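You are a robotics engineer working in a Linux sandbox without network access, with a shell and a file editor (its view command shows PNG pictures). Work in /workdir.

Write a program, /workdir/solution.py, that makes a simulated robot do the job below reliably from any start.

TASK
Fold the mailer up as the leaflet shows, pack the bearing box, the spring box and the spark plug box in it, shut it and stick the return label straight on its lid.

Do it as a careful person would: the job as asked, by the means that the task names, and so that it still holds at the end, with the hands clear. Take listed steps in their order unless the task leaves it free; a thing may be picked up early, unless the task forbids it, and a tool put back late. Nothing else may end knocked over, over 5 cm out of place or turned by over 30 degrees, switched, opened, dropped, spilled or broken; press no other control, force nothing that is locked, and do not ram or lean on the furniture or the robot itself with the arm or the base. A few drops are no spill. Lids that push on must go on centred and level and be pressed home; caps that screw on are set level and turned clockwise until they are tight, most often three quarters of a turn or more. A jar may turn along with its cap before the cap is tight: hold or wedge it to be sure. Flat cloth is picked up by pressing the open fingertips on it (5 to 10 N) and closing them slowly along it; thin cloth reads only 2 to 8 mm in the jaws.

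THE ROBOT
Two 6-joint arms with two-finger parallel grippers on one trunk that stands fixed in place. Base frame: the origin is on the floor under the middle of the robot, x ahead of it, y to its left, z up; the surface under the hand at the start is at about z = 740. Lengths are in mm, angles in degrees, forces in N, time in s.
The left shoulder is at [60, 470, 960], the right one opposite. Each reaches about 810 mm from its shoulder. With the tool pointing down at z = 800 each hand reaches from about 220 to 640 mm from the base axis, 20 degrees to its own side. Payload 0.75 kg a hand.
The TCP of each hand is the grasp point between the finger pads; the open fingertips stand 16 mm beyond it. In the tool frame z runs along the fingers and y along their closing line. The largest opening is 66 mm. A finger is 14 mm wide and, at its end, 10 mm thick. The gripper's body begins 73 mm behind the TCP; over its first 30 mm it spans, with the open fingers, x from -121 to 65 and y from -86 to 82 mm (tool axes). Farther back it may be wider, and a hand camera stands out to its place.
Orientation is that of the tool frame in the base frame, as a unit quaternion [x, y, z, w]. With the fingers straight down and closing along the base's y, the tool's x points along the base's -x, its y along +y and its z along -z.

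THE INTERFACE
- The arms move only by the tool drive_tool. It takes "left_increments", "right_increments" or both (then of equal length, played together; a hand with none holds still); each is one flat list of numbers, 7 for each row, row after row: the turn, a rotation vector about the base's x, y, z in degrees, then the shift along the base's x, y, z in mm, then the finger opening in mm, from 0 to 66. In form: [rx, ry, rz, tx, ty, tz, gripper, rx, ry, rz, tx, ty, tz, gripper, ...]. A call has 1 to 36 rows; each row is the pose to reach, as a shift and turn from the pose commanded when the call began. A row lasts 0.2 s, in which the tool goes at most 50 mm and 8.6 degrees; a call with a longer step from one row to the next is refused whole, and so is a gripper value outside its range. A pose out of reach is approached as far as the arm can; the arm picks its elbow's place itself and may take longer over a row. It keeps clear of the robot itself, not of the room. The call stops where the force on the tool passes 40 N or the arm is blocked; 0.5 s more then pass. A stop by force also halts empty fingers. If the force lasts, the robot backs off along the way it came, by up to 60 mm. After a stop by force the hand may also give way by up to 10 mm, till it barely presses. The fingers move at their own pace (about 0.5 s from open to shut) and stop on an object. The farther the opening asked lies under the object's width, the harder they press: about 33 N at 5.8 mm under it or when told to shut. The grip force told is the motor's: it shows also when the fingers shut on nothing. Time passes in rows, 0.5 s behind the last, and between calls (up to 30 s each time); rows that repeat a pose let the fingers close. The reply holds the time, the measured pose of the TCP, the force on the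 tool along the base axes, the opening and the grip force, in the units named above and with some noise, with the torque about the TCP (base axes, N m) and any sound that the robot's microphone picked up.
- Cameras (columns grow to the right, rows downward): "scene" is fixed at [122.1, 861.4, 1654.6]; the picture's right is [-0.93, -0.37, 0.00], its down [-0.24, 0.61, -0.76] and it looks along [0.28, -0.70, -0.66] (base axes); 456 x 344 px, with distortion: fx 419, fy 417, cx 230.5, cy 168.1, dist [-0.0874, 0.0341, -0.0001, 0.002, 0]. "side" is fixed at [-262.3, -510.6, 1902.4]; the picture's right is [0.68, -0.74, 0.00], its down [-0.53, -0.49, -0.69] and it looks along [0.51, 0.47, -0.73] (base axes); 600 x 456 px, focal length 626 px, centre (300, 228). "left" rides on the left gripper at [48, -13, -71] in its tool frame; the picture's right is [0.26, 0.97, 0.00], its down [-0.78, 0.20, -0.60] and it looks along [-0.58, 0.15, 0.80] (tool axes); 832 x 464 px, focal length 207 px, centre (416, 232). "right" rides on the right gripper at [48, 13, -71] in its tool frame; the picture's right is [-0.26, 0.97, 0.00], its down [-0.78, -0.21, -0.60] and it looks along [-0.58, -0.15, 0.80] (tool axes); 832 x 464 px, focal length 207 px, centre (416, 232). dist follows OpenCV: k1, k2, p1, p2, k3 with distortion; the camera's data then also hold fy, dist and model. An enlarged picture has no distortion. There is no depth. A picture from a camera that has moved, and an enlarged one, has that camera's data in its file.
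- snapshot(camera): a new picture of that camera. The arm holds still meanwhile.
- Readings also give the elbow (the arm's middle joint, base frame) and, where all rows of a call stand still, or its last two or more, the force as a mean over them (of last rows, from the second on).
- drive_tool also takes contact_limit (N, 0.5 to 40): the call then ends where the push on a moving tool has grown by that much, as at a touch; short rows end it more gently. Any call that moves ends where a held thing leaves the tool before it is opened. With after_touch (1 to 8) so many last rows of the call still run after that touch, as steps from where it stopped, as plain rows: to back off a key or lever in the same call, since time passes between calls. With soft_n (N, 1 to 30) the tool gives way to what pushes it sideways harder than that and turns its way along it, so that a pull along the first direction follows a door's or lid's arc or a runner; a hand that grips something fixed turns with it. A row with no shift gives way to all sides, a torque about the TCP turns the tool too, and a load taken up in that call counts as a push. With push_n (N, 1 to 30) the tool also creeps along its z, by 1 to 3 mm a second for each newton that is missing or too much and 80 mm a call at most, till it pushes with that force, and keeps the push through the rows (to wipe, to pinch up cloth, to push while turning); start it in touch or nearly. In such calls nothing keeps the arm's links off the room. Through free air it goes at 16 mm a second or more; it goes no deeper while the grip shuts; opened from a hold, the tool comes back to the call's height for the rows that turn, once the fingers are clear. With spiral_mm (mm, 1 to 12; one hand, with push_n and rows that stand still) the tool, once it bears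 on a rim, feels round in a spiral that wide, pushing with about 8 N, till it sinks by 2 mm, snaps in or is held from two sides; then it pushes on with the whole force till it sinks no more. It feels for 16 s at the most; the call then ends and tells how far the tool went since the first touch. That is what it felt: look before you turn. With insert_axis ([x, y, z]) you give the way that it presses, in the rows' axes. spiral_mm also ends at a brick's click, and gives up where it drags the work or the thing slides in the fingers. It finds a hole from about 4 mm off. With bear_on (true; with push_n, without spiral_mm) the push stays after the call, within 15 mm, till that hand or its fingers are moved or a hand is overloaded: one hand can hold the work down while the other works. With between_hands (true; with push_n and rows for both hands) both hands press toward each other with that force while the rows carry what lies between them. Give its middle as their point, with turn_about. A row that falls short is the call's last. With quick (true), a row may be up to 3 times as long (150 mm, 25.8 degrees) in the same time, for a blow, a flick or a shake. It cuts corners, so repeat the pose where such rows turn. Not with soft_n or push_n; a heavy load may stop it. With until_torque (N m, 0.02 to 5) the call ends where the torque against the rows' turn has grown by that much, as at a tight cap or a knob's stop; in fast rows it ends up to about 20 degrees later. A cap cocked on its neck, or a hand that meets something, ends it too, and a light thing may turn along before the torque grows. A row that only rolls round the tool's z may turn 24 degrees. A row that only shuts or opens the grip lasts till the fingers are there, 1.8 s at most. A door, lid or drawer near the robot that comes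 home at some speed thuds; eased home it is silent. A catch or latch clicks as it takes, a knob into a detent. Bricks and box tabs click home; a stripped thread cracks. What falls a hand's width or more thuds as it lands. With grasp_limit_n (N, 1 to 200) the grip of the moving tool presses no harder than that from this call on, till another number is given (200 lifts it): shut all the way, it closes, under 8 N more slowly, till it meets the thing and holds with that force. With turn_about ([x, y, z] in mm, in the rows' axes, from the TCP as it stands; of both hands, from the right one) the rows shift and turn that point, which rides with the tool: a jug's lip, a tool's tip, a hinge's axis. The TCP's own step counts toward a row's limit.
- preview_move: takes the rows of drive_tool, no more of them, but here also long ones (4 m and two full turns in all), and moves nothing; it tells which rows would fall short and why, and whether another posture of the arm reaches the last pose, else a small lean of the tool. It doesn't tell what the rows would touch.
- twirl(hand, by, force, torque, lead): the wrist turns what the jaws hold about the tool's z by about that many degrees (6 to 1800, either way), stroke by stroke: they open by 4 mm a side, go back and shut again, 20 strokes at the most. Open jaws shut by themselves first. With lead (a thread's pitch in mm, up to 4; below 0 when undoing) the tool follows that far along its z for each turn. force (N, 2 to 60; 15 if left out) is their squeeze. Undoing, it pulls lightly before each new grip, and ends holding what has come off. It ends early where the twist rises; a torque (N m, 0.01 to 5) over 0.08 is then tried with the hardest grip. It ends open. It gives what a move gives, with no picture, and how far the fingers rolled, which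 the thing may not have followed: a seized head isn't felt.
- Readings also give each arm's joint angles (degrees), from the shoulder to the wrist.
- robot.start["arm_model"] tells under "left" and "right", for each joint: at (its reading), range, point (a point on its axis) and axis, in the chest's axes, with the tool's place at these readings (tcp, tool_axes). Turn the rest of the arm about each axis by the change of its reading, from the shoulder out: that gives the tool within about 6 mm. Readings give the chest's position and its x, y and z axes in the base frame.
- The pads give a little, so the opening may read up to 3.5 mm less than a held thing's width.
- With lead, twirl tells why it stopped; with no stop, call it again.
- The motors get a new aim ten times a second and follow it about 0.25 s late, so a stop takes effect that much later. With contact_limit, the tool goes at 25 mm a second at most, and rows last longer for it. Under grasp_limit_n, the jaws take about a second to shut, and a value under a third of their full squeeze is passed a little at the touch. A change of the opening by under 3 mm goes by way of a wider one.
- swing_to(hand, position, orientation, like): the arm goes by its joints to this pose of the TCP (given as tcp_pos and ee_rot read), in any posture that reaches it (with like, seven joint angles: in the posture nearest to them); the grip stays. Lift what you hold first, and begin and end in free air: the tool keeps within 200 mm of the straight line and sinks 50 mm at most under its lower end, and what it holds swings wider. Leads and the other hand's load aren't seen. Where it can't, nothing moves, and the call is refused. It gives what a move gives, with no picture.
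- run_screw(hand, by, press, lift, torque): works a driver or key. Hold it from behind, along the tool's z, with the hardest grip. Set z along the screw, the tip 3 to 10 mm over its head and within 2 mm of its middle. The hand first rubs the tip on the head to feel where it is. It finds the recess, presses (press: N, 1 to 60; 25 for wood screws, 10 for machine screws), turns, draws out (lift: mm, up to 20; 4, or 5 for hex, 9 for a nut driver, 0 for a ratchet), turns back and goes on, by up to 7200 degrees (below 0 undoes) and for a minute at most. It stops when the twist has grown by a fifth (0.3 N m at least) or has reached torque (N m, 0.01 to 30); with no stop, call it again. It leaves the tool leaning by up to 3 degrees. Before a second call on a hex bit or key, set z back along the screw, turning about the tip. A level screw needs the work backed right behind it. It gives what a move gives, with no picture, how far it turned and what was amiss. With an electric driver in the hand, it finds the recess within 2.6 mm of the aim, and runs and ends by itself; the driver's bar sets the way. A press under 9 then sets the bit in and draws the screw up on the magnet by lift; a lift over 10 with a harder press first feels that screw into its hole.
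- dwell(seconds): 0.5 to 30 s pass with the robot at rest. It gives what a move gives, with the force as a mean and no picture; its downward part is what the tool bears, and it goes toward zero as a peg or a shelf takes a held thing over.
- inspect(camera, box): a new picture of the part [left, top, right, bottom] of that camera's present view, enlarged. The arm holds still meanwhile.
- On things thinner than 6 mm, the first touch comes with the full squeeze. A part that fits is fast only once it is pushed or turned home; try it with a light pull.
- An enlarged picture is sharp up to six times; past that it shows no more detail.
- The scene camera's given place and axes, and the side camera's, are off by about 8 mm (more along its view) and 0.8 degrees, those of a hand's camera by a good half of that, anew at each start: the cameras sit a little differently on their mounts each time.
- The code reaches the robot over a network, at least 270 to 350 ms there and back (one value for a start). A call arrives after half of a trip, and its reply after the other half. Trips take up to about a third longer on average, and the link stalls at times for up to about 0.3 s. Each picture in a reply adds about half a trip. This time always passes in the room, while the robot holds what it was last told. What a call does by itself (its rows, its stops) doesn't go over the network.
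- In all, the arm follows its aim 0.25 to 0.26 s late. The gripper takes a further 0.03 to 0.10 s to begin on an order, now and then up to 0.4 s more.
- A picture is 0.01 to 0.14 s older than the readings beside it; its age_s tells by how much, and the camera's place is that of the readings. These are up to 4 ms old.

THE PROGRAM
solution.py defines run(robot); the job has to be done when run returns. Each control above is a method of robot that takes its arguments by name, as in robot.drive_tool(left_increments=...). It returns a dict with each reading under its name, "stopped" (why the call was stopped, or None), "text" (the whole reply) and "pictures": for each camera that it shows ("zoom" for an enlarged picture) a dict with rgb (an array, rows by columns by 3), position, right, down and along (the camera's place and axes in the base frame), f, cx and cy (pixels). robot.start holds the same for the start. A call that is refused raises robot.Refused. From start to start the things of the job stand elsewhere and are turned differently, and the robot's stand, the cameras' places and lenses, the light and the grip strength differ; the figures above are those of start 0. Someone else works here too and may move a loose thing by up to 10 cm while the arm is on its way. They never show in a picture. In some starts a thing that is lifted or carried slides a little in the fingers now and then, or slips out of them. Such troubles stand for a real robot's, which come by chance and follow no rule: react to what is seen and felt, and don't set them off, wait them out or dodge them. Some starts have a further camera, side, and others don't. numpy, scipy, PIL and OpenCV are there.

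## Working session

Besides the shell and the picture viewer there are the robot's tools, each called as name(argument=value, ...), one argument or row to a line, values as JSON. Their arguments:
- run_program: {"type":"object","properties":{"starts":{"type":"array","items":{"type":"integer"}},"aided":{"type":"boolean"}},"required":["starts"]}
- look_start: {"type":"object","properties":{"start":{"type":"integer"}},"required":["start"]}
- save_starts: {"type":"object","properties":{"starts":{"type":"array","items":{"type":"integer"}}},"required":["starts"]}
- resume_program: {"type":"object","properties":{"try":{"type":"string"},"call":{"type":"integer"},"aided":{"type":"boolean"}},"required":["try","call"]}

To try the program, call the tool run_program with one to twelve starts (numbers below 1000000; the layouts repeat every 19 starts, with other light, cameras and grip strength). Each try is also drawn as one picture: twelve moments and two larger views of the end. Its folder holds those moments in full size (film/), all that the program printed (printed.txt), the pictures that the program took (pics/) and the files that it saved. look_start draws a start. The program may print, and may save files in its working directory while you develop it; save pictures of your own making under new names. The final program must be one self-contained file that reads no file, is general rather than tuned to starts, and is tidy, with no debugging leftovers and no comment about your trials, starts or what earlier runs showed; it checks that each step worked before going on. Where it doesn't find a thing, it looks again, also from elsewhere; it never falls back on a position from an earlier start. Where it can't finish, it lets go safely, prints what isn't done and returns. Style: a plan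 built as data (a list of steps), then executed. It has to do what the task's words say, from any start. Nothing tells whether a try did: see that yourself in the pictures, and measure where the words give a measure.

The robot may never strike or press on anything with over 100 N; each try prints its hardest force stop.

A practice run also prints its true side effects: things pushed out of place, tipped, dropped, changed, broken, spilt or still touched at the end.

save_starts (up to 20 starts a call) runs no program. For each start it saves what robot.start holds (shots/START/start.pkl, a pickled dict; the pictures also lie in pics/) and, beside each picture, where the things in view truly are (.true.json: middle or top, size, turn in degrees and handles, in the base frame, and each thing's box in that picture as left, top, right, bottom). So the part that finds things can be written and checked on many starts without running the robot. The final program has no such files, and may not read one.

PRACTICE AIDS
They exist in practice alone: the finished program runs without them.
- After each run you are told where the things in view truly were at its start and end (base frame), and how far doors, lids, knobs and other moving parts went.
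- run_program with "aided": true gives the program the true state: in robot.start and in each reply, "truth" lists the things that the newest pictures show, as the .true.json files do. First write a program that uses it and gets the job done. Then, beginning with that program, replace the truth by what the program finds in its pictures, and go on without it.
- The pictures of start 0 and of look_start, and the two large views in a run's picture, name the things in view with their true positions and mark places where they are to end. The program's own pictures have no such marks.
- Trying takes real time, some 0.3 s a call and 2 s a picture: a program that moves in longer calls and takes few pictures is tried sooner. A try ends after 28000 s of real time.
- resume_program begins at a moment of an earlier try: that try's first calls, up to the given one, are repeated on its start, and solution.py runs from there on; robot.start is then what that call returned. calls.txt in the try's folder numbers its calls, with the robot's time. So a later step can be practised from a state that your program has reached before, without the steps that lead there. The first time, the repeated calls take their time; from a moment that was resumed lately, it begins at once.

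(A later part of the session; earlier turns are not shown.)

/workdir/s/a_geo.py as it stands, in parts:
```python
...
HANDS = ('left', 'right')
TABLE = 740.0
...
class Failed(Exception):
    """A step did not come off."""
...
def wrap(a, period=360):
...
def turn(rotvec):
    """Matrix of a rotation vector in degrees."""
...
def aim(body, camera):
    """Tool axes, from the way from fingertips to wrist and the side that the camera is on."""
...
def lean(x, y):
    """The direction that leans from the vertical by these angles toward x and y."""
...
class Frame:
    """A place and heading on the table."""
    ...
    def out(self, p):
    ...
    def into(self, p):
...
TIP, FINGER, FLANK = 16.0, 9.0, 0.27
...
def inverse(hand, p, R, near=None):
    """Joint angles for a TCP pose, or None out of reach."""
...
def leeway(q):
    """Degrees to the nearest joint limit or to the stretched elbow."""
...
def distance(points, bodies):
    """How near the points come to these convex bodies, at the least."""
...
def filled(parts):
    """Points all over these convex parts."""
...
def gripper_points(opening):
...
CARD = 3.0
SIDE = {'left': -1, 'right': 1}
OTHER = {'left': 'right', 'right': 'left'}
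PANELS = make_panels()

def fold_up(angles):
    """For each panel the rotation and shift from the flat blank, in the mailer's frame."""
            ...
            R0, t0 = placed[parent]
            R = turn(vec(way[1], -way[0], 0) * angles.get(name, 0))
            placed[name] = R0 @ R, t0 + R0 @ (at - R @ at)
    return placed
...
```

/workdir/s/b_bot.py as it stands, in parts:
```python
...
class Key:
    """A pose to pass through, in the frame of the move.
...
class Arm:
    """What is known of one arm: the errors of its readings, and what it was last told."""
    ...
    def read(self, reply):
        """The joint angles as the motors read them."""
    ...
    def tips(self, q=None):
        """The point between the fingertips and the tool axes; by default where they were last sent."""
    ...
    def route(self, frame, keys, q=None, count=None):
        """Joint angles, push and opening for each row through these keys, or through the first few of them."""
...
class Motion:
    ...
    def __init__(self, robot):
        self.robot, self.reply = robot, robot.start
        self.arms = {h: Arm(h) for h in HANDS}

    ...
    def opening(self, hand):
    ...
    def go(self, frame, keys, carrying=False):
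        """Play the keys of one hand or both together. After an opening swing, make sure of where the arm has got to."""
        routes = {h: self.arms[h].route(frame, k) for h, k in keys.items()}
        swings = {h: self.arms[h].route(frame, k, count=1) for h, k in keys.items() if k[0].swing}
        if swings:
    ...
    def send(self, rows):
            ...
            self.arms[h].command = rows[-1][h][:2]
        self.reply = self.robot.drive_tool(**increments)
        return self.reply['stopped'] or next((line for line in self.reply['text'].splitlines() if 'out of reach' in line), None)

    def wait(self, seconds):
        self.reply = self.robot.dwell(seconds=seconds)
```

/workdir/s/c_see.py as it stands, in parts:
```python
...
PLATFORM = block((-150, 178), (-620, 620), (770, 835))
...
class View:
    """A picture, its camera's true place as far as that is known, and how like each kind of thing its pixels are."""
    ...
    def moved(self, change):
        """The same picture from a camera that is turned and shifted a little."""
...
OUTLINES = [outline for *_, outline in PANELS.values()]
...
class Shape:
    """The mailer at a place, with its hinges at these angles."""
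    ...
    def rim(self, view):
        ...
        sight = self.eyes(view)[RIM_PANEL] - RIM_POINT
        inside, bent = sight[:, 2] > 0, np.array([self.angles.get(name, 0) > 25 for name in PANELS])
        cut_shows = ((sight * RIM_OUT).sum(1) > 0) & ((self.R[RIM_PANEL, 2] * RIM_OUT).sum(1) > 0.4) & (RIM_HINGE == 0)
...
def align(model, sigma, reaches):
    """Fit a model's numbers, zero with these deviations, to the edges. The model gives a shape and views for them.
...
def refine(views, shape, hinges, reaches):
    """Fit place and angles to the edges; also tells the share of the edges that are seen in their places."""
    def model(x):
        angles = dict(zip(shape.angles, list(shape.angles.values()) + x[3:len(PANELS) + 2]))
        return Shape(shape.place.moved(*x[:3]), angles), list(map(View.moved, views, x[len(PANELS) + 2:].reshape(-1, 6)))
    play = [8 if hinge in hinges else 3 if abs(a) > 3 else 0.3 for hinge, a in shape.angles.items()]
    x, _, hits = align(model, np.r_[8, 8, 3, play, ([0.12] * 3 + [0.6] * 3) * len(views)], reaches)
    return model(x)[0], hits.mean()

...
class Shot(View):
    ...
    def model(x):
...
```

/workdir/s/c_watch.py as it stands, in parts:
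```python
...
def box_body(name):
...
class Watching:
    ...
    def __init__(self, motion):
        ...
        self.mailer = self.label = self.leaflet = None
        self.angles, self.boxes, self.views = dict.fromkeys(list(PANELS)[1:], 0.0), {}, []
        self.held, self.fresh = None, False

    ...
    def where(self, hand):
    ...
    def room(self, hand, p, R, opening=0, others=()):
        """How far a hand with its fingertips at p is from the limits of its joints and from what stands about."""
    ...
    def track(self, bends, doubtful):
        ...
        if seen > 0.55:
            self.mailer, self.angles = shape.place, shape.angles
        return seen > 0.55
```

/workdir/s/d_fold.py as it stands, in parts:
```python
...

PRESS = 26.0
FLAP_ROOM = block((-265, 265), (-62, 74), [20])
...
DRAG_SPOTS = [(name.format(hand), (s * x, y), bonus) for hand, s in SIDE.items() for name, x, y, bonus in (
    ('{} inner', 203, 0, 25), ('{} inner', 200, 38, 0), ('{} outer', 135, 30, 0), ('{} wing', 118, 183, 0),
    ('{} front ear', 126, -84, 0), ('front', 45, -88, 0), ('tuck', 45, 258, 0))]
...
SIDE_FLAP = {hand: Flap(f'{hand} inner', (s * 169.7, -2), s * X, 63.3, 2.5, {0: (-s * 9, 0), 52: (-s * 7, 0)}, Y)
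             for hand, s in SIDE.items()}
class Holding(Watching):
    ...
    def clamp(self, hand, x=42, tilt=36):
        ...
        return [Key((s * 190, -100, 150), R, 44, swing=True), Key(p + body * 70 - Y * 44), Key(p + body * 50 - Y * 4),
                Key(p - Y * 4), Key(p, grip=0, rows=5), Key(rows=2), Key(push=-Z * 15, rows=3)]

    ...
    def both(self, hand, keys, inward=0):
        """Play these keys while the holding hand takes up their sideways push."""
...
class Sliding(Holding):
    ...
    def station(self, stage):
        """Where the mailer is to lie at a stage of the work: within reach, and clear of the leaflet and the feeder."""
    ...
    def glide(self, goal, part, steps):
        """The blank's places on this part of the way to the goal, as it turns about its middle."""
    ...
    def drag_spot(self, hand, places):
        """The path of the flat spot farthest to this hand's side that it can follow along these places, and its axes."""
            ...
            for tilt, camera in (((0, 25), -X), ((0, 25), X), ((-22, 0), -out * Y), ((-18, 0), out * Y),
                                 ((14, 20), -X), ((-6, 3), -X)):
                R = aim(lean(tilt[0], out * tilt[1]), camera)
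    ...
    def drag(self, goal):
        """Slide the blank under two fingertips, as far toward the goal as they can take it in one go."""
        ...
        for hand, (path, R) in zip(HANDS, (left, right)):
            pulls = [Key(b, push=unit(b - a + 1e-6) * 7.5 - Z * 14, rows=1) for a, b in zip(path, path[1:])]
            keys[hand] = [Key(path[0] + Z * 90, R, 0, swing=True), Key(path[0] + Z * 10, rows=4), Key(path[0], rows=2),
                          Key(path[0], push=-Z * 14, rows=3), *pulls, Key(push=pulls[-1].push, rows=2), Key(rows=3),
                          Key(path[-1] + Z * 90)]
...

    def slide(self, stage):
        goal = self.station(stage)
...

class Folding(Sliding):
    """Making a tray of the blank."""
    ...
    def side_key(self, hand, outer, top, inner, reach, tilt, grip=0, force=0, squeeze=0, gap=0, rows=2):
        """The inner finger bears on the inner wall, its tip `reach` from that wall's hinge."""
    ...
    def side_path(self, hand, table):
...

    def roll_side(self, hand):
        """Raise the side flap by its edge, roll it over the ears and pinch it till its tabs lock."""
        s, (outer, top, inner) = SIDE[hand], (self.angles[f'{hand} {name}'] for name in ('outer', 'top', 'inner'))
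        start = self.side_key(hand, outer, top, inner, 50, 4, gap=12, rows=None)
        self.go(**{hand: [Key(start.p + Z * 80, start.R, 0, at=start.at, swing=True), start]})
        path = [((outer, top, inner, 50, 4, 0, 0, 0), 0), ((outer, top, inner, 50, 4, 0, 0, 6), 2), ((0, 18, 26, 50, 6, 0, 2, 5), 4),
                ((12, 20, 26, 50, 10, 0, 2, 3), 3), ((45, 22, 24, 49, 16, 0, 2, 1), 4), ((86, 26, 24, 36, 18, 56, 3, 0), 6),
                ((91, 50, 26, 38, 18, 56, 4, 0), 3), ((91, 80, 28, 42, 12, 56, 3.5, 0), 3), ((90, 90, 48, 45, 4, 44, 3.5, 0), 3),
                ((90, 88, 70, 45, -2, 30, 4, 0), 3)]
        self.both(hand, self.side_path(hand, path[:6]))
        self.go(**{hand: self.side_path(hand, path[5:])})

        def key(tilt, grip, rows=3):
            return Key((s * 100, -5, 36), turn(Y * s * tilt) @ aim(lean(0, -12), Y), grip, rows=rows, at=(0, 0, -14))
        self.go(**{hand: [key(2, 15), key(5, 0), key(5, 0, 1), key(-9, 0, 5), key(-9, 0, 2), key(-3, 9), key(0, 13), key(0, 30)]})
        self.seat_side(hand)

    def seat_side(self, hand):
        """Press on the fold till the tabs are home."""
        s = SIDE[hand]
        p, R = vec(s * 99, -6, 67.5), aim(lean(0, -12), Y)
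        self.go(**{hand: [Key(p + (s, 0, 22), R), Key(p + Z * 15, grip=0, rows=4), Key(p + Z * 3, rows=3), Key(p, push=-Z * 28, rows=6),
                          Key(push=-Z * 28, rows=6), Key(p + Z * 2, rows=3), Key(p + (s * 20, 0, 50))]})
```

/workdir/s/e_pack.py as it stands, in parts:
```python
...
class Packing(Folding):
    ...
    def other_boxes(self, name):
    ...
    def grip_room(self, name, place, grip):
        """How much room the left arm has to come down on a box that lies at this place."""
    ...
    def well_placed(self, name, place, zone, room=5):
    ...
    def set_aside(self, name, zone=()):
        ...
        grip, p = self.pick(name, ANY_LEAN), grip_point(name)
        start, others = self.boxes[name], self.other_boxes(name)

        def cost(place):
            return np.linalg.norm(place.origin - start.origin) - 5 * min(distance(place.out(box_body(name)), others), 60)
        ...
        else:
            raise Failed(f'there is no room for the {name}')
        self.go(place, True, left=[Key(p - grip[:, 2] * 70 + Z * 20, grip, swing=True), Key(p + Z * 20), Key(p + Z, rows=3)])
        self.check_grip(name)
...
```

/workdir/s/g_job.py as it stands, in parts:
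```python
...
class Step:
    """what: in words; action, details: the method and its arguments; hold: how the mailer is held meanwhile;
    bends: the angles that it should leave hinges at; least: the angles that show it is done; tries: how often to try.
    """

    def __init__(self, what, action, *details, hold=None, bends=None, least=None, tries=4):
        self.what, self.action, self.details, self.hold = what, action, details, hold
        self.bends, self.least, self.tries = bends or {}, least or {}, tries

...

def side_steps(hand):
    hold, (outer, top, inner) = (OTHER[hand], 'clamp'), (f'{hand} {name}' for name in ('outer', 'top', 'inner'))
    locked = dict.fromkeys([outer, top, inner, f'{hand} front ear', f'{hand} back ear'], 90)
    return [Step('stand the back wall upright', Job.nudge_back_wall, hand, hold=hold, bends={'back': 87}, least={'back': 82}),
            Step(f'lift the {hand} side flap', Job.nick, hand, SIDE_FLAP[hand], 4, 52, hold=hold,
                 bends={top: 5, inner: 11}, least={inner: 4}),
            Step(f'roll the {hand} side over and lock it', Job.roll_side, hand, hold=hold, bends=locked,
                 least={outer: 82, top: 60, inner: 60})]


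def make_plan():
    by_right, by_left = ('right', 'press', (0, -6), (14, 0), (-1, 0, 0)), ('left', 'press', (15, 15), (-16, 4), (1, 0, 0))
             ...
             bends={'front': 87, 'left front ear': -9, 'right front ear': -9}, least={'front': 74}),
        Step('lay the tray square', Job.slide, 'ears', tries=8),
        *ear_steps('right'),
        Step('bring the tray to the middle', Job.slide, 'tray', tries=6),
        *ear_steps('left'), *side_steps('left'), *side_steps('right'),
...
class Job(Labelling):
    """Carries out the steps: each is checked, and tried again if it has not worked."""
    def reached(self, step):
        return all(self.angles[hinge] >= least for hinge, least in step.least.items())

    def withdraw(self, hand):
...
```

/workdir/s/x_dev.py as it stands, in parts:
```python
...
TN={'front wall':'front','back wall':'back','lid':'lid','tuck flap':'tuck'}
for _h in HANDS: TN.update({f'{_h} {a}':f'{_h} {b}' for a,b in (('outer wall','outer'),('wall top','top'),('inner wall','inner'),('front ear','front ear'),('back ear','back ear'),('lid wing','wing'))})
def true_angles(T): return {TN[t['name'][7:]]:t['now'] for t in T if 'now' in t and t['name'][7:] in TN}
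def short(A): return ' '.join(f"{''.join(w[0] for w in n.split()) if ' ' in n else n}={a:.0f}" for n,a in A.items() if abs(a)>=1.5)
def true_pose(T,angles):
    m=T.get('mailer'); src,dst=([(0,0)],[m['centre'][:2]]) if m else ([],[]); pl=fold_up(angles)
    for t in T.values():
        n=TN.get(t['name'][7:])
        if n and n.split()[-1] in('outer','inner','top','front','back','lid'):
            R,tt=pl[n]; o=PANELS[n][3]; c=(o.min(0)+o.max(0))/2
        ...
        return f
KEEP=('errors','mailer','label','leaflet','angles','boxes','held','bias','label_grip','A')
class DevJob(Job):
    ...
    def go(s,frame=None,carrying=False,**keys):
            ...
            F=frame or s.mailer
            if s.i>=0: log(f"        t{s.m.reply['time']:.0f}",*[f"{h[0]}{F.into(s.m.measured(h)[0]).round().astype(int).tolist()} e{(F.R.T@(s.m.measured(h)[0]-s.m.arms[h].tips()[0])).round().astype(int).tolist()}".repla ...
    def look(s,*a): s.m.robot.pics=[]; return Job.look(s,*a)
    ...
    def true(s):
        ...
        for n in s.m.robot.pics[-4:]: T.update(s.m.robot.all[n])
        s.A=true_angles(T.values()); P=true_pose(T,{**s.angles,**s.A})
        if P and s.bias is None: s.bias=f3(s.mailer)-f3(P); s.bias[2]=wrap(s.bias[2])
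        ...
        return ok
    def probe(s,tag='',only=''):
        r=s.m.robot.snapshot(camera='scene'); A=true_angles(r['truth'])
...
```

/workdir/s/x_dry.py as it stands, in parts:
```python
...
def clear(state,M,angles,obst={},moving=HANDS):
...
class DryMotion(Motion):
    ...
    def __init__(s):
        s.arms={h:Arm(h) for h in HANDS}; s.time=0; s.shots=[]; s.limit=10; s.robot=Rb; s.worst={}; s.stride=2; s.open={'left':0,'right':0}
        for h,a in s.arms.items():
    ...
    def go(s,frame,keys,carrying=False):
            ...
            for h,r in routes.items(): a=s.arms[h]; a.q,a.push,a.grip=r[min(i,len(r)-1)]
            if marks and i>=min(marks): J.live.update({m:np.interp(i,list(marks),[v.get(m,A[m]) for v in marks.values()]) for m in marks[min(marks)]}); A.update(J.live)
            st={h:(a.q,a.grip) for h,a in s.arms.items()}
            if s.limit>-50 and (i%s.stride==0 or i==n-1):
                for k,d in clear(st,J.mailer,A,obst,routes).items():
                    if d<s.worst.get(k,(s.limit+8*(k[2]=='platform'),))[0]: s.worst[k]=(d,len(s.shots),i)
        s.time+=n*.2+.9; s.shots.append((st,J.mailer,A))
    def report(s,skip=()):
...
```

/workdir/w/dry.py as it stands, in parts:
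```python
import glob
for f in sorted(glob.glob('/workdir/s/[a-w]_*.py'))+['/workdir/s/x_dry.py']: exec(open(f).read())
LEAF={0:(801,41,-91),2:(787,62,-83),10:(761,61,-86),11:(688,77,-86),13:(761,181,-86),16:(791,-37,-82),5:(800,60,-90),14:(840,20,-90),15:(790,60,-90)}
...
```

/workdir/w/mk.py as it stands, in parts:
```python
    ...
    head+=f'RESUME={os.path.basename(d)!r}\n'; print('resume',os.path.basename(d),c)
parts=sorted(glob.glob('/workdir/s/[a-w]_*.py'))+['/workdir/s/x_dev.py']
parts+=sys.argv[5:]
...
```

View /tmp/a.png

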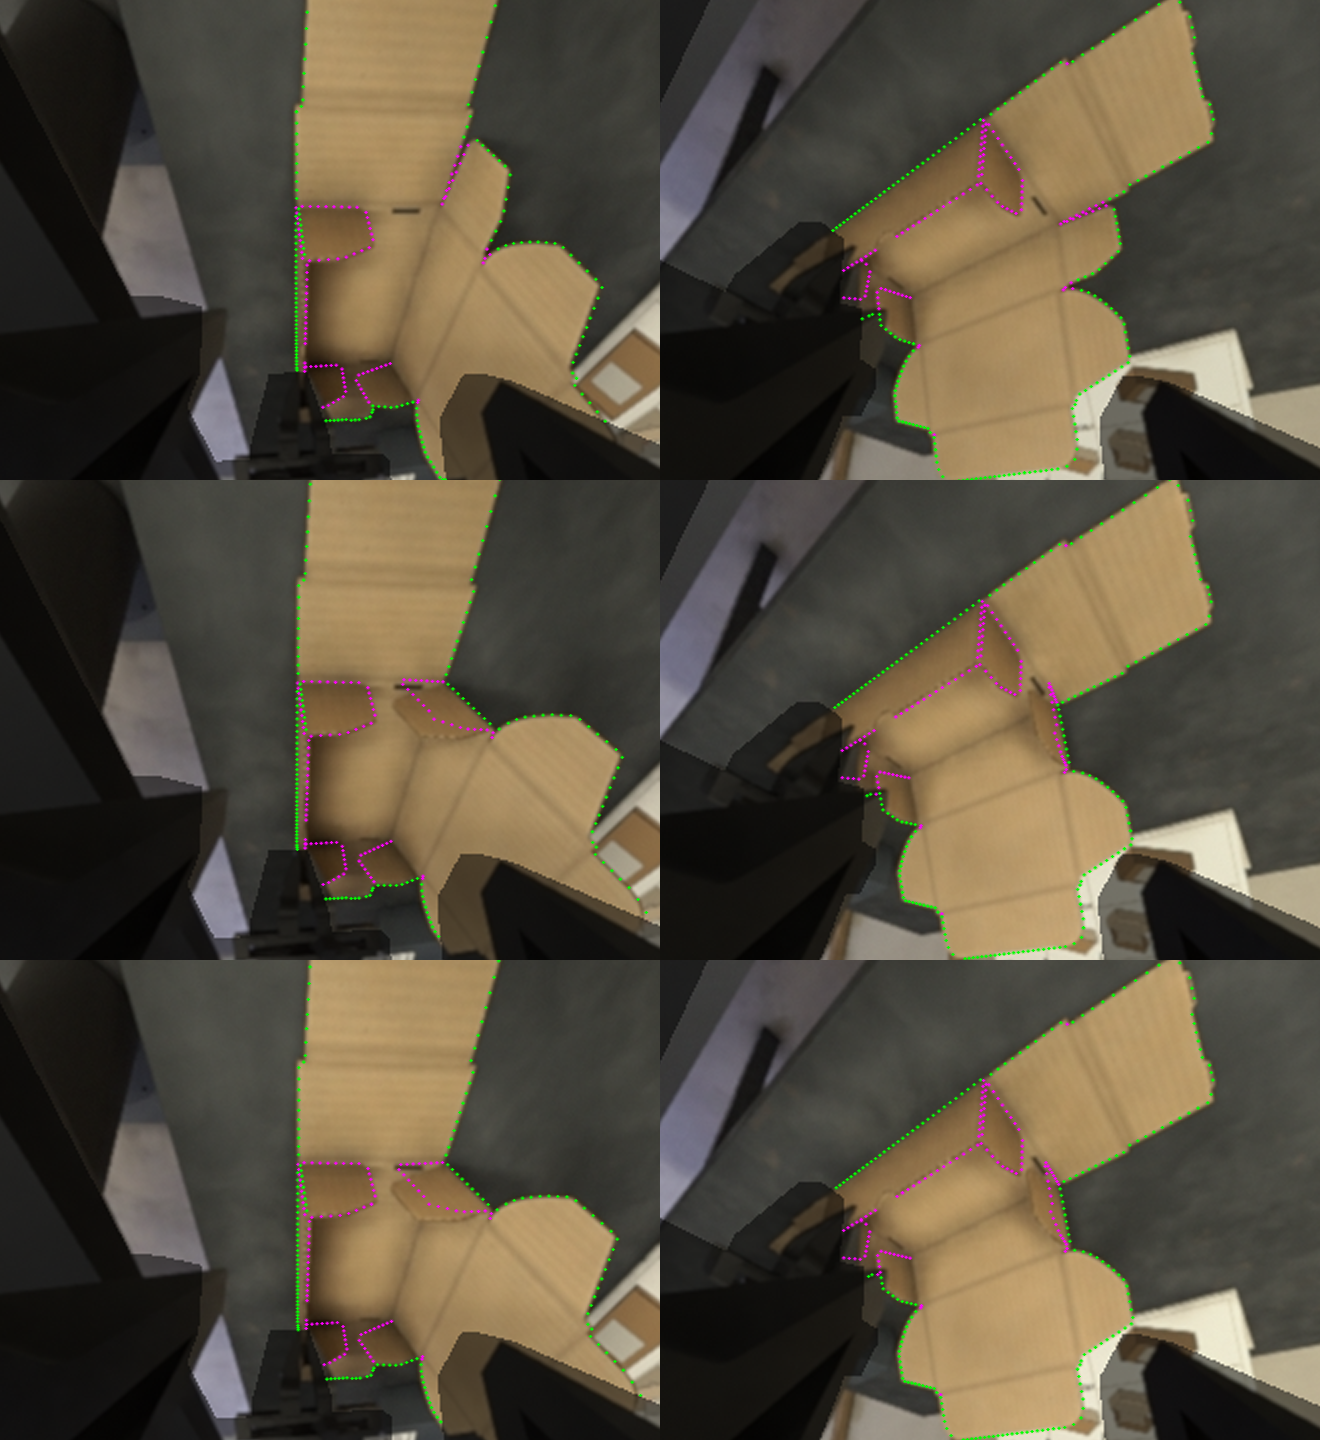

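```bash
cd /workdir && cat > /tmp/e.py <<'E'
exec(open('w/ed.py').read())
sub('a_geo.py',
'''def fold_up(angles):''','''HINGES = [name for name in PANELS if name != 'base' and not name.endswith('top')]


def bend_of(name, angles):
    """The narrow top of a side wall counts as bent like the inner wall, unless it has an angle of its own."""
    return angles.get(name, angles.get(name.replace('top', 'inner'), 0))


def fold_up(angles):''',
"* angles.get(name, 0))\n            placed","* bend_of(name, angles))\n            placed")
sub('b_bot.py',
"        self.robot, self.reply = robot, robot.start\n","        self.robot, self.reply, self.heard = robot, robot.start, ''\n",
"        self.reply = self.robot.drive_tool(**increments)\n        return self.reply['stopped'] or next((line for line in self.reply['text'].splitlines() if 'out of reach' in line), None)",
"""        self.reply = self.robot.drive_tool(**increments)
        lines = self.reply['text'].splitlines()
        self.heard += ''.join(line for line in lines if line.startswith('heard'))
        return self.reply['stopped'] or next((line for line in lines if 'out of reach' in line), None)""",
'''        routes = {h: self.arms[h].route(frame, k) for h, k in keys.items()}
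        swings''','''        routes, self.heard = {h: self.arms[h].route(frame, k) for h, k in keys.items()}, ''
        swings''')
sub('c_see.py',
"np.array([self.angles.get(name, 0) > 25 for name in PANELS])","np.array([bend_of(name, self.angles) > 25 for name in PANELS])",
('''    def model(x):
        angles = dict(zip(shape.angles''',"    x, _, hits = align(model, np.r_[8, 8"),
'''    def model(x):
        move, bend, cameras = np.split(x, (3, 3 + len(HINGES)))
        angles = {hinge: shape.angles[hinge] + a for hinge, a in zip(HINGES, bend)}
        return Shape(shape.place.moved(*move), angles), list(map(View.moved, views, cameras.reshape(-1, 6)))
    play = [8 if hinge in hinges else 3 if abs(shape.angles[hinge]) > 3 else 0.3 for hinge in HINGES]
''')
sub('c_watch.py',
"dict.fromkeys(list(PANELS)[1:], 0.0), {}, []\n        self.held, self.fresh = None, False","dict.fromkeys(HINGES, 0.0), {}, []\n        self.held, self.fresh, self.locked = None, False, {}",
"self.mailer, self.angles = shape.place, shape.angles","self.mailer, self.angles = shape.place, {**shape.angles, **self.locked}")
sub('d_fold.py',
"* 7.5 - Z * 14, rows=1)","* 6.6 - Z * 12, rows=1)","push=-Z * 14, rows=3), *pulls","push=-Z * 12, rows=3), *pulls",
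('''    def slide(self, stage):''','''class Folding'''),
'''    def lies_at(self, goal):
        miss = goal.origin - self.mailer.origin
        return abs(miss[0]) < 8 and abs(miss[1]) < 10 and abs(wrap(goal.yaw - self.mailer.yaw)) < 3.5

    def slide(self, stage):
        goal = self.station(stage)
        for _ in range(12):
            if self.lies_at(goal):
                return
            self.drag(goal)
            self.look()
        raise Failed('the blank does not slide into place')

    def carry(self, stage):
        """Move the tray by the wall that is in the jaws."""
        goal, hand = self.station(stage), self.held[0]
        for _ in range(3):
            if self.lies_at(goal):
                return
            p, R = self.where(hand)
            rows = int(max(np.linalg.norm(goal.out(p) - self.mailer.out(p)) / 8, abs(wrap(goal.yaw - self.mailer.yaw)) / 2)) + 3
            self.go(**{hand: [Key(p + Z, rows=3)]})
            self.go(goal, **{hand: [Key(p + Z, R, rows=rows), Key(p, rows=2), Key(push=-Z * CLAMP_PRESS, rows=3)]})
            self.mailer = goal
            self.look()
        raise Failed('the tray does not slide into place')


''',
"PRESS = 26.0","PRESS, CLAMP_PRESS = 26.0, 15.0","Key(rows=2), Key(push=-Z * 15, rows=3)]","Key(rows=2), Key(push=-Z * CLAMP_PRESS, rows=3)]",
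('''    def roll_side(self, hand):''','''    def seat_side'''),
'''    def roll_side(self, hand):
        """Raise the side flap by its edge, unless it is up already, and roll it over the ears."""
        outer, curl = self.angles[f'{hand} outer'], self.angles[f'{hand} inner']
        over = [((90, 90, 48, 45, 4, 44, 3.5, 0), 3), ((90, 88, 70, 45, -2, 30, 4, 0), 3)]
        if outer > 25 and curl > 35:
            start = self.side_key(hand, outer, curl, curl, 40, 18, 56, rows=None)
            self.go(**{hand: [Key(start.p + Z * 70, start.R, 56, at=start.at, swing=True), Key(start.p + Z * 12, at=start.at)]})
            path = [((outer, curl, curl, 40, 18, 56, 0, 0), 0), ((outer, curl, curl, 40, 18, 56, 2, 0), 3),
                    ((88, 62, 54, 42, 12, 56, 3.5, 0), 6), *over]
        else:
            start = self.side_key(hand, outer, curl, curl, 50, 4, gap=12, rows=None)
            self.go(**{hand: [Key(start.p + Z * 80, start.R, 0, at=start.at, swing=True), start]})
            path = [((outer, curl, curl, 50, 4, 0, 0, 0), 0), ((outer, curl, curl, 50, 4, 0, 0, 6), 2),
                    *(row for row in (((0, 18, 26, 50, 6, 0, 2, 5), 4), ((12, 20, 26, 50, 10, 0, 2, 3), 3),
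                                      ((45, 22, 24, 49, 16, 0, 2, 1), 4)) if row[0][0] > outer - 10),
                    ((86, 26, 24, 36, 18, 56, 3, 0), 6)]
            self.both(hand, self.side_path(hand, path))
            path = [path[-1], ((91, 50, 26, 38, 18, 56, 4, 0), 3), ((91, 80, 28, 42, 12, 56, 3.5, 0), 3), *over]
        self.go(**{hand: self.side_path(hand, path)})
        self.lock_side(hand)

    def lock_side(self, hand):
        """Pinch the double wall and rock the jaws, so that the tabs ride up over the floor, till they click home."""
        s = SIDE[hand]

        def key(tilt, grip, rows):
            return Key((s * 99, -5, 36), turn(Y * s * tilt) @ aim(lean(0, -12), Y), grip, rows=rows, at=(0, 0, -14))
        for first, then in ((-8, 2), (5, -9), (-11, 8), (-6, -6), (-11, 4)):
            self.go(**{hand: [key(first, 28, 3), key(first, 0, 5), key(first, 0, 2)]})
            if 'click' not in self.m.heard:
                self.go(**{hand: [key(then, 0, 6), key(then, 0, 2)]})
            if 'click' in self.m.heard:
                break
        self.go(**{hand: [key(0, 12, 3), key(0, 30, 3)]})
        self.seat_side(hand)

''')
sub('e_pack.py',
('''        def cost(place):''','''        else:
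            raise Failed(f'there is no room'''),
'''        def gap(place):
            return distance(place.out(corners), others)
        places = [Frame(*p) for p in itertools.product(range(320, 590, 25), range(360, 536, 25), range(0, 360, 45))
                  if p[1] <= max(460, self.leaflet.origin[1] + 430)]
        for place in sorted(places, key=lambda place: np.linalg.norm(place.origin - start.origin) - 5 * min(gap(place), 60)):
            if (gap(place) > 22 and self.leaflet.into(place.out(corners))[:, 1].min() > -430
                    and self.grip_room(name, place, grip) > 7 and self.well_placed(name, place, zone, 10)):
                break
''',
"        start, others = self.boxes[name], self.other_boxes(name)\n","        start, corners, others = self.boxes[name], filled([box_body(name)]), self.other_boxes(name)\n")
sub('g_job.py',
('''def side_steps(hand):''','def make_plan'),
'''def side_steps(hand):
    hold, outer, inner = (OTHER[hand], 'clamp'), f'{hand} outer', f'{hand} inner'
    square = dict.fromkeys([outer, inner, f'{hand} front ear', f'{hand} back ear'], 90)
    return [Step('stand the back wall upright', Job.nudge_back_wall, hand, hold=hold, bends={'back': 87}, least={'back': 82}),
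            Step(f'lift the {hand} side flap', Job.nick, hand, SIDE_FLAP[hand], 4, 52, hold=hold, bends={inner: 8}, least={inner: 3.5}),
            Step(f'roll the {hand} side over and lock it', Job.roll_side, hand, hold=hold, bends=square,
                 least={outer: 82, inner: 80}, locks=True)]


''',
"Step('lay the tray square', Job.slide, 'ears', tries=8),","Step('lay the tray square', Job.carry, 'ears', hold=('left', 'clamp')),",
"Step('bring the tray to the middle', Job.slide, 'tray', tries=6),","Step('bring the tray to the middle', Job.carry, 'tray', hold=('left', 'clamp')),",
"the angles that show it is done; tries: how often to try.","the angles that show it is done;\n    locks: those hinges then stay as they are; tries: how often to try.",
"least=None, tries=4):","least=None, locks=False, tries=4):",
"self.bends, self.least, self.tries = bends or {}, least or {}, tries","self.bends, self.least, self.locks, self.tries = bends or {}, least or {}, locks, tries",
'''        return all(self.angles[hinge] >= least for hinge, least in step.least.items())
''','''        done = all(self.angles[hinge] >= least for hinge, least in step.least.items())
        if done and step.locks:
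            self.locked.update(step.bends)
        return done
''')
sub('x_dev.py',
"def true_angles(T): return {TN[t['name'][7:]]:t['now'] for t in T if 'now' in t and t['name'][7:] in TN}",
'''def true_angles(T): return {TN[t['name'][7:]]:t['now'] for t in T if 'now' in t and t['name'][7:] in TN}
def tied(A):
    A=dict(A)
    for h in HANDS:
        t,i=A.pop(h+' top',None),A.pop(h+' inner',None)
        if t is not None and i is not None: A[h+' inner']=(t+i)/2
    return A''',
"s.A=true_angles(T.values()); P=true_pose(T,{**s.angles,**s.A})","s.A=true_angles(T.values()); P=true_pose(T,{**s.angles,**s.A}); s.A=tied(s.A)",
"'bias','label_grip','A')","'bias','label_grip','A','locked')",
'''if s.m.opening(h)>1 else '') for h in keys])''','''if s.m.opening(h)>1 else '')+f" F{np.linalg.norm(s.m.reply[h+'_force']):.0f}" for h in keys])
            if s.spy: s.probe('       ',s.spy,log)
    spy=None
    def lock_side(s,hand):
        s.spy=hand; s.probe('       ',hand,log)
        try: Job.lock_side(s,hand)
        finally: s.spy=None''',
"def probe(s,tag='',only=''):","def probe(s,tag='',only='',print=print):",
)
sub('x_dry.py',"s.arms={h:Arm(h) for h in HANDS}; s.time=0;","s.heard='click'; s.arms={h:Arm(h) for h in HANDS}; s.time=0;")
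E
python3 /tmp/e.py && python3 w/t3.py 11 6 11 14 19
```

```text
11 6 turn the blank | l.fing/lwing=5#39@44 l.d405/lwing=6#39@26 r.rail/platform=15#37@0
11 11 lay the tray square | l.rail/lid=-15#71@14 l.fing/front=-8#71@2 l.rail/lwing=-3#71@8 l.wrist/lwing=6#71@16 l.rail/platform=7#68@54 l.d405/platform=13#68@48 l.fing/platform=15#68@46Traceback (most recent call last):
  File "/workdir/w/t3.py", line 5, in <module>
    else: j=dry(int(sys.argv[1]),lambda i,s:str(i) in sys.argv[2:])
            ~~~^^^^^^^^^^^^^^^^^^^^^^^^^^^^^^^^^^^^^^^^^^^^^^^^^^^^
  File "<string>", line 41, in dry
  File "<string>", line 101, in perform
  File "<string>", line 315, in roll_side
  File "<string>", line 33, in go
  File "<string>", line 40, in go
  File "<string>", line 85, in go
KeyError: 'left top'
```

```bash
cd /workdir && python3 - <<'E'
exec(open('w/ed.py').read())
sub('x_dry.py',"v.get(m,A[m])","v.get(m,bend_of(m,A))",
"            st={h:(a.q,a.grip) for h,a in s.arms.items()}\n","            st={h:(a.q,a.grip) for h,a in s.arms.items()}\n            if J.step.action==Job.carry and frame is not J.mailer and J.held and frame.origin[2]==TABLE and not keys[h][0].swing and len(keys)==1 and J.held[0] in keys:\n                p,R=s.arms[J.held[0]].tips(); k=keys[J.held[0]][0]; Rm=R@k.R.T; o=p-Rm@k.p; M=Frame(o[0],o[1],np.degrees(np.arctan2(Rm[1,0],Rm[0,0])))\n            else: M=J.mailer\n",
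"clear(st,J.mailer,A,obst,routes)","clear(st,M,A,obst,routes)")
E
cat > /tmp/t.py <<'E'
exec(open('/workdir/w/dry.py').read())
import pickle
S=pickle.load(open('/workdir/runs/064_start11/state6.pkl','rb')); j=DryJob(11)
for k in('mailer','label','leaflet'): setattr(j,k,Frame(*S['job'][k][1:]))
j.angles=S['job']['angles']; print(j.mailer.origin,j.mailer.yaw,{k:round(v) for k,v in j.angles.items() if abs(v)>1},j.leaflet.origin)
for h in HANDS: j.m.arms[h].__dict__.update(S['arms'][h])
goal=j.station('front'); print(goal.origin)
placed=fold_up(j.angles)
slabs = [np.vstack([outline - Z * CARD / 2, outline + Z * CARD / 2]) @ R.T + t for outline, (R, t) in zip(OUTLINES, placed.values())]
standing = [slab for slab in slabs if slab[:, 2].max() > 12]
for hand in HANDS:
  out=-SIDE[hand]
  for name,spot,b in DRAG_SPOTS:
    z=(placed[name][0] @ (*spot, 0) + placed[name][1])[2]; p=j.mailer.out((*spot,6.5))
    if out*(p[1]-55)<-60 or z>4: continue
    print(hand,name,spot,round(z),p[:2].round(),[[round(j.room(hand,p+Z*z,aim(lean(t[0],out*t[1]),c),0,map(j.mailer.out,standing))) for z in(0,90)] for t,c in (((0, 25), -X), ((0, 25), X), ((-22, 0), -out * Y), ((-18, 0), out * Y),((14, 20), -X), ((-6, 3), -X))])
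for part in (1.15,.5,.2):
    pl=j.glide(goal,part,8); print(part,[(lambda r:r and r[0][0].round())(j.drag_spot(h,pl)) for h in HANDS])
E
python3 /tmp/t.py; awk '/^== 5/,/^== 7/' runs/064_start11/log.txt | cut -c1-170 | head -20
```

```text
[277.7  52.  740. ] 291.89231091700174 {'back': 30} [592.  74. 740.]
[355.  50. 740.]
left left inner (-203, 0) 0 [202. 240.] [[-31, 3], [-17, 3], [-32, -1], [-32, -1], [-20, 6], [-26, 3]]
left left inner (-200, 38) 0 [238. 252.] [[-18, 29], [-17, 29], [-32, 20], [-32, 22], [3, 39], [-26, 28]]
left left outer (-135, 30) 0 [255. 188.] [[-1, 39], [-17, 7], [-31, 27], [-32, 31], [-1, 53], [-10, 40]]
left left front ear (-126, -84) 0 [153. 138.] [[-32, -12], [-32, -12], [-32, -12], [-32, -11], [-32, -13], [-32, -10]]
left front (-45, -88) 0 [179.  61.] [[-32, -12], [-32, -12], [-32, -12], [-32, -11], [-25, -10], [-32, -10]]
right front (-45, -88) 0 [179.  61.] [[-32, -12], [-32, -12], [-32, -12], [-32, -11], [-25, -10], [-32, -10]]
right right inner (203, 0) 0 [ 353. -136.] [[39, 52], [39, 11], [32, 9], [38, 49], [33, 44], [37, 48]]
right right inner (200, 38) 0 [ 388. -119.] [[35, 46], [35, 13], [28, 14], [33, 44], [28, 38], [32, 42]]
right right outer (135, 30) 0 [356. -62.] [[15, 44], [12, 24], [14, 8], [14, 39], [15, 36], [15, 37]]
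right right front ear (126, -84) 0 [247. -96.] [[-9, 34], [-17, 27], [-31, 24], [-32, 26], [11, 47], [-18, 34]]
right front (45, -88) 0 [213. -23.] [[-31, 10], [-17, 10], [-32, 5], [-32, 6], [-18, 16], [-26, 10]]
1.15 [None, array([ 353., -136.,  746.])]
0.5 [None, array([ 353., -136.,  746.])]
0.2 [None, array([ 353., -136.,  746.])]
== 5 t310 raise the back wall
        t319 l[-110,239,4] e[-1,1,1]
        t323 l[-106,125,138] e[0,-1,-2] r[1,-2,4] e[1,1,0]
        t338 l[-108,221,111] e[0,0,0] r[1,-2,4] e[1,1,0]
        t343 l[-220,28,244] e[0,-1,-1] g66
        t350 l[-230,-47,274] e[-1,1,-1] g66
    look[44, 45]  [277.7  52.  291.9] back=30  ERR [-1.7 -0.1 -0.4] 
== 6 t352 turn the blank
        t359 r[189,-25,141] e[-1,0,1]
        t365 l[-218,31,247] e[2,2,2] g66 r[179,-130,244] e[0,1,-1] g66
    look[46, 47]  [278.6  51.3 292.1] back=30  ERR [-0.9 -0.7 -0.1] 
        t376 l[-218,32,248] e[2,2,3] g66 r[178,-132,244] e[-1,0,-1] g66
    look[48, 49]  [278.5  51.4 292.1] back=30  ERR [-1.  -0.6 -0.1] 
        t387 l[-217,32,248] e[3,2,3] g66 r[179,-132,245] e[0,0,0] g66
    look[50, 51]  [278.5  51.4 292.1] back=30  ERR [-0.9 -0.6 -0.1] 
        t398 l[-217,32,248] e[2,2,3] g66 r[178,-132,245] e[0,0,0] g66
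    look[52, 53]  [278.5  51.3 292.1] back=30  ERR [-1.  -0.7 -0.1] 
        t409 l[-217,32,248] e[3,2,3] g66 r[179,-132,246] e[0,0,1] g66
    look[54, 55]  [278.7  51.3 292.1] back=30  ERR [-0.8 -0.7 -0.1] 
        t419 l[-217,32,248] e[3,1,3] g66 r[179,-132,246] e[0,-1,1] g66
```

```bash
cd /workdir && python3 - <<'E'
exec(open('w/ed.py').read())
sub('d_fold.py',"((14, 20), -X), ((-6, 3), -X)):","((14, 20), -X), ((26, 14), -X), ((-6, 3), -X)):")
sub('g_job.py',"Job.carry, 'ears', hold=('left', 'clamp')","Job.carry, 'ears', hold=('right', 'clamp')")
E
python3 /tmp/t.py | tail -3; python3 w/t3.py 6 0 1 2 11 12 14 15 19 23 24 25 & python3 w/t3.py 11 11 14 19 22; wait
```

```text
1.15 [None, array([ 353., -136.,  746.])]
0.5 [None, array([ 353., -136.,  746.])]
0.2 [None, array([ 353., -136.,  746.])]
11 11 lay the tray square | r.fing/front=-5#71@6
11 19 roll the left side over and lock it | l.fing/lfront ear=-10#107@9 l.fing/louter=-9#107@8 l.fing/ltop=-9#107@8 l.fing/linner=-9#108@0 r.fing/front=-5#104@0 l.fing/lback ear=-1#107@8
11 22 roll the right side over and lock it | r.fing/rfront ear=-10#123@9 r.fing/rinner=-9#123@9 r.fing/router=-9#123@8 r.fing/rtop=-9#123@8 l.fing/front=-5#121@36 r.fing/rback ear=-1#123@8 l.fing/ltop=9#121@26
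11 time 1283 drags 3 staged 3 [[280, 50], [355, 50], [370, 20], [370, 20]]
6 11 lay the tray square | r.fing/front=-5#57@38
6 12 fold the right front ear in | l.fing/front=-5#64@48 r.fing/front=-5#62@0 r.fing/rfront ear=-0#66@24
6 14 bring the tray to the middle | l.fing/front=-5#74@2
6 15 fold the left front ear in | l.fing/front=-5#77@0 r.fing/front=-5#79@44 l.fing/lfront ear=-0#81@18
6 19 roll the left side over and lock it | l.fing/lfront ear=-10#99@8 l.fing/louter=-9#99@9 l.fing/ltop=-9#99@9 l.fing/linner=-9#100@0 r.fing/front=-5#97@0 l.fing/lback ear=-1#99@8
6 23 pack the bearing box | l.fing/front=-5#120@0 l.fing/linner=5#128@4 l.fing/ltop=5#128@4 l.fing/lfront ear=9#128@4
6 24 pack the spring box | l.fing/rtop=4#137@4 l.fing/rinner=4#137@4 l.fing/rfront ear=8#137@4
6 25 pack the spark plug box | l.fing/bearing=-1#146@2 l.fing/spring=0#146@2
6 time 1221 drags 1 staged 2 [[355, 80], [355, 80], [370, 125], [370, 75]]
```

```bash
cd /workdir && cat >> /tmp/t.py <<'E'
print()
for spot in ((-200,38),(-135,30),(-215,42),(-170,40)):
  p=j.mailer.out((*spot,6.5))
  for t,c in (((26,14),-X),((26,14),-X+Y*.4),((20,20),-X),((20,25),-X-Y*.4),((32,20),-X),((20,10),-Y),((20,10),Y)):
    R=aim(lean(*t),c); q=inverse('left',p-R[:,2]*TIP,R); G=p+gripper_points(0)@R.T
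    print(spot,t,c,round(leeway(q)),round(distance(G,[PLATFORM+(10,0,10)])),round(distance(G,list(map(j.mailer.out,standing)))),round(leeway(inverse('left',p+Z*90-R[:,2]*TIP,R))))
E
python3 /tmp/t.py | tail -28
```

```text
(-200, 38) (26, 14) [-1. -0. -0.] 44 24 0 52
(-200, 38) (26, 14) [-1.   0.4  0. ] 44 19 -1 52
(-200, 38) (20, 20) [-1. -0. -0.] 44 13 -1 46
(-200, 38) (20, 25) [-1.  -0.4 -0. ] 42 6 35 43
(-200, 38) (32, 20) [-1. -0. -0.] 41 33 1 53
(-200, 38) (20, 10) [-0. -1. -0.] 47 10 12 51
(-200, 38) (20, 10) [0. 1. 0.] 47 10 12 51
(-135, 30) (26, 14) [-1. -0. -0.] 39 41 -1 52
(-135, 30) (26, 14) [-1.   0.4  0. ] 39 36 -1 52
(-135, 30) (20, 20) [-1. -0. -0.] 43 29 -1 56
(-135, 30) (20, 25) [-1.  -0.4 -0. ] 43 23 -1 53
(-135, 30) (32, 20) [-1. -0. -0.] 36 50 -1 50
(-135, 30) (20, 10) [-0. -1. -0.] 41 15 1 55
(-135, 30) (20, 10) [0. 1. 0.] 41 15 1 55
(-215, 42) (26, 14) [-1. -0. -0.] 45 22 5 50
(-215, 42) (26, 14) [-1.   0.4  0. ] 45 17 1 50
(-215, 42) (20, 20) [-1. -0. -0.] 42 11 11 44
(-215, 42) (20, 25) [-1.  -0.4 -0. ] 40 4 50 41
(-215, 42) (32, 20) [-1. -0. -0.] 42 31 11 51
(-215, 42) (20, 10) [-0. -1. -0.] 46 10 19 48
(-215, 42) (20, 10) [0. 1. 0.] 46 10 19 48
(-170, 40) (26, 14) [-1. -0. -0.] 42 37 0 56
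(-170, 40) (26, 14) [-1.   0.4  0. ] 42 32 0 56
(-170, 40) (20, 20) [-1. -0. -0.] 45 26 -1 51
(-170, 40) (20, 25) [-1.  -0.4 -0. ] 45 19 12 48
(-170, 40) (32, 20) [-1. -0. -0.] 38 46 1 53
(-170, 40) (20, 10) [-0. -1. -0.] 44 11 3 56
(-170, 40) (20, 10) [0. 1. 0.] 44 11 3 56
```

```bash
cd /workdir && python3 - <<'E'
exec(open('w/ed.py').read())
sub('d_fold.py',"((26, 14), -X)","((26, 24), -X - out * Y / 2)")
E
python3 /tmp/t.py | sed -n 13,15p; python3 w/mk.py -1 99 1
cp -r s old/s_066
```

```text
right front (45, -88) 0 [213. -23.] [[-31, 10], [-17, 10], [-32, 5], [-32, 6], [-18, 16], [-26, 10]]
1.15 [array([238., 252., 746.]), array([ 353., -136.,  746.])]
0.5 [array([238., 252., 746.]), array([ 353., -136.,  746.])]
```

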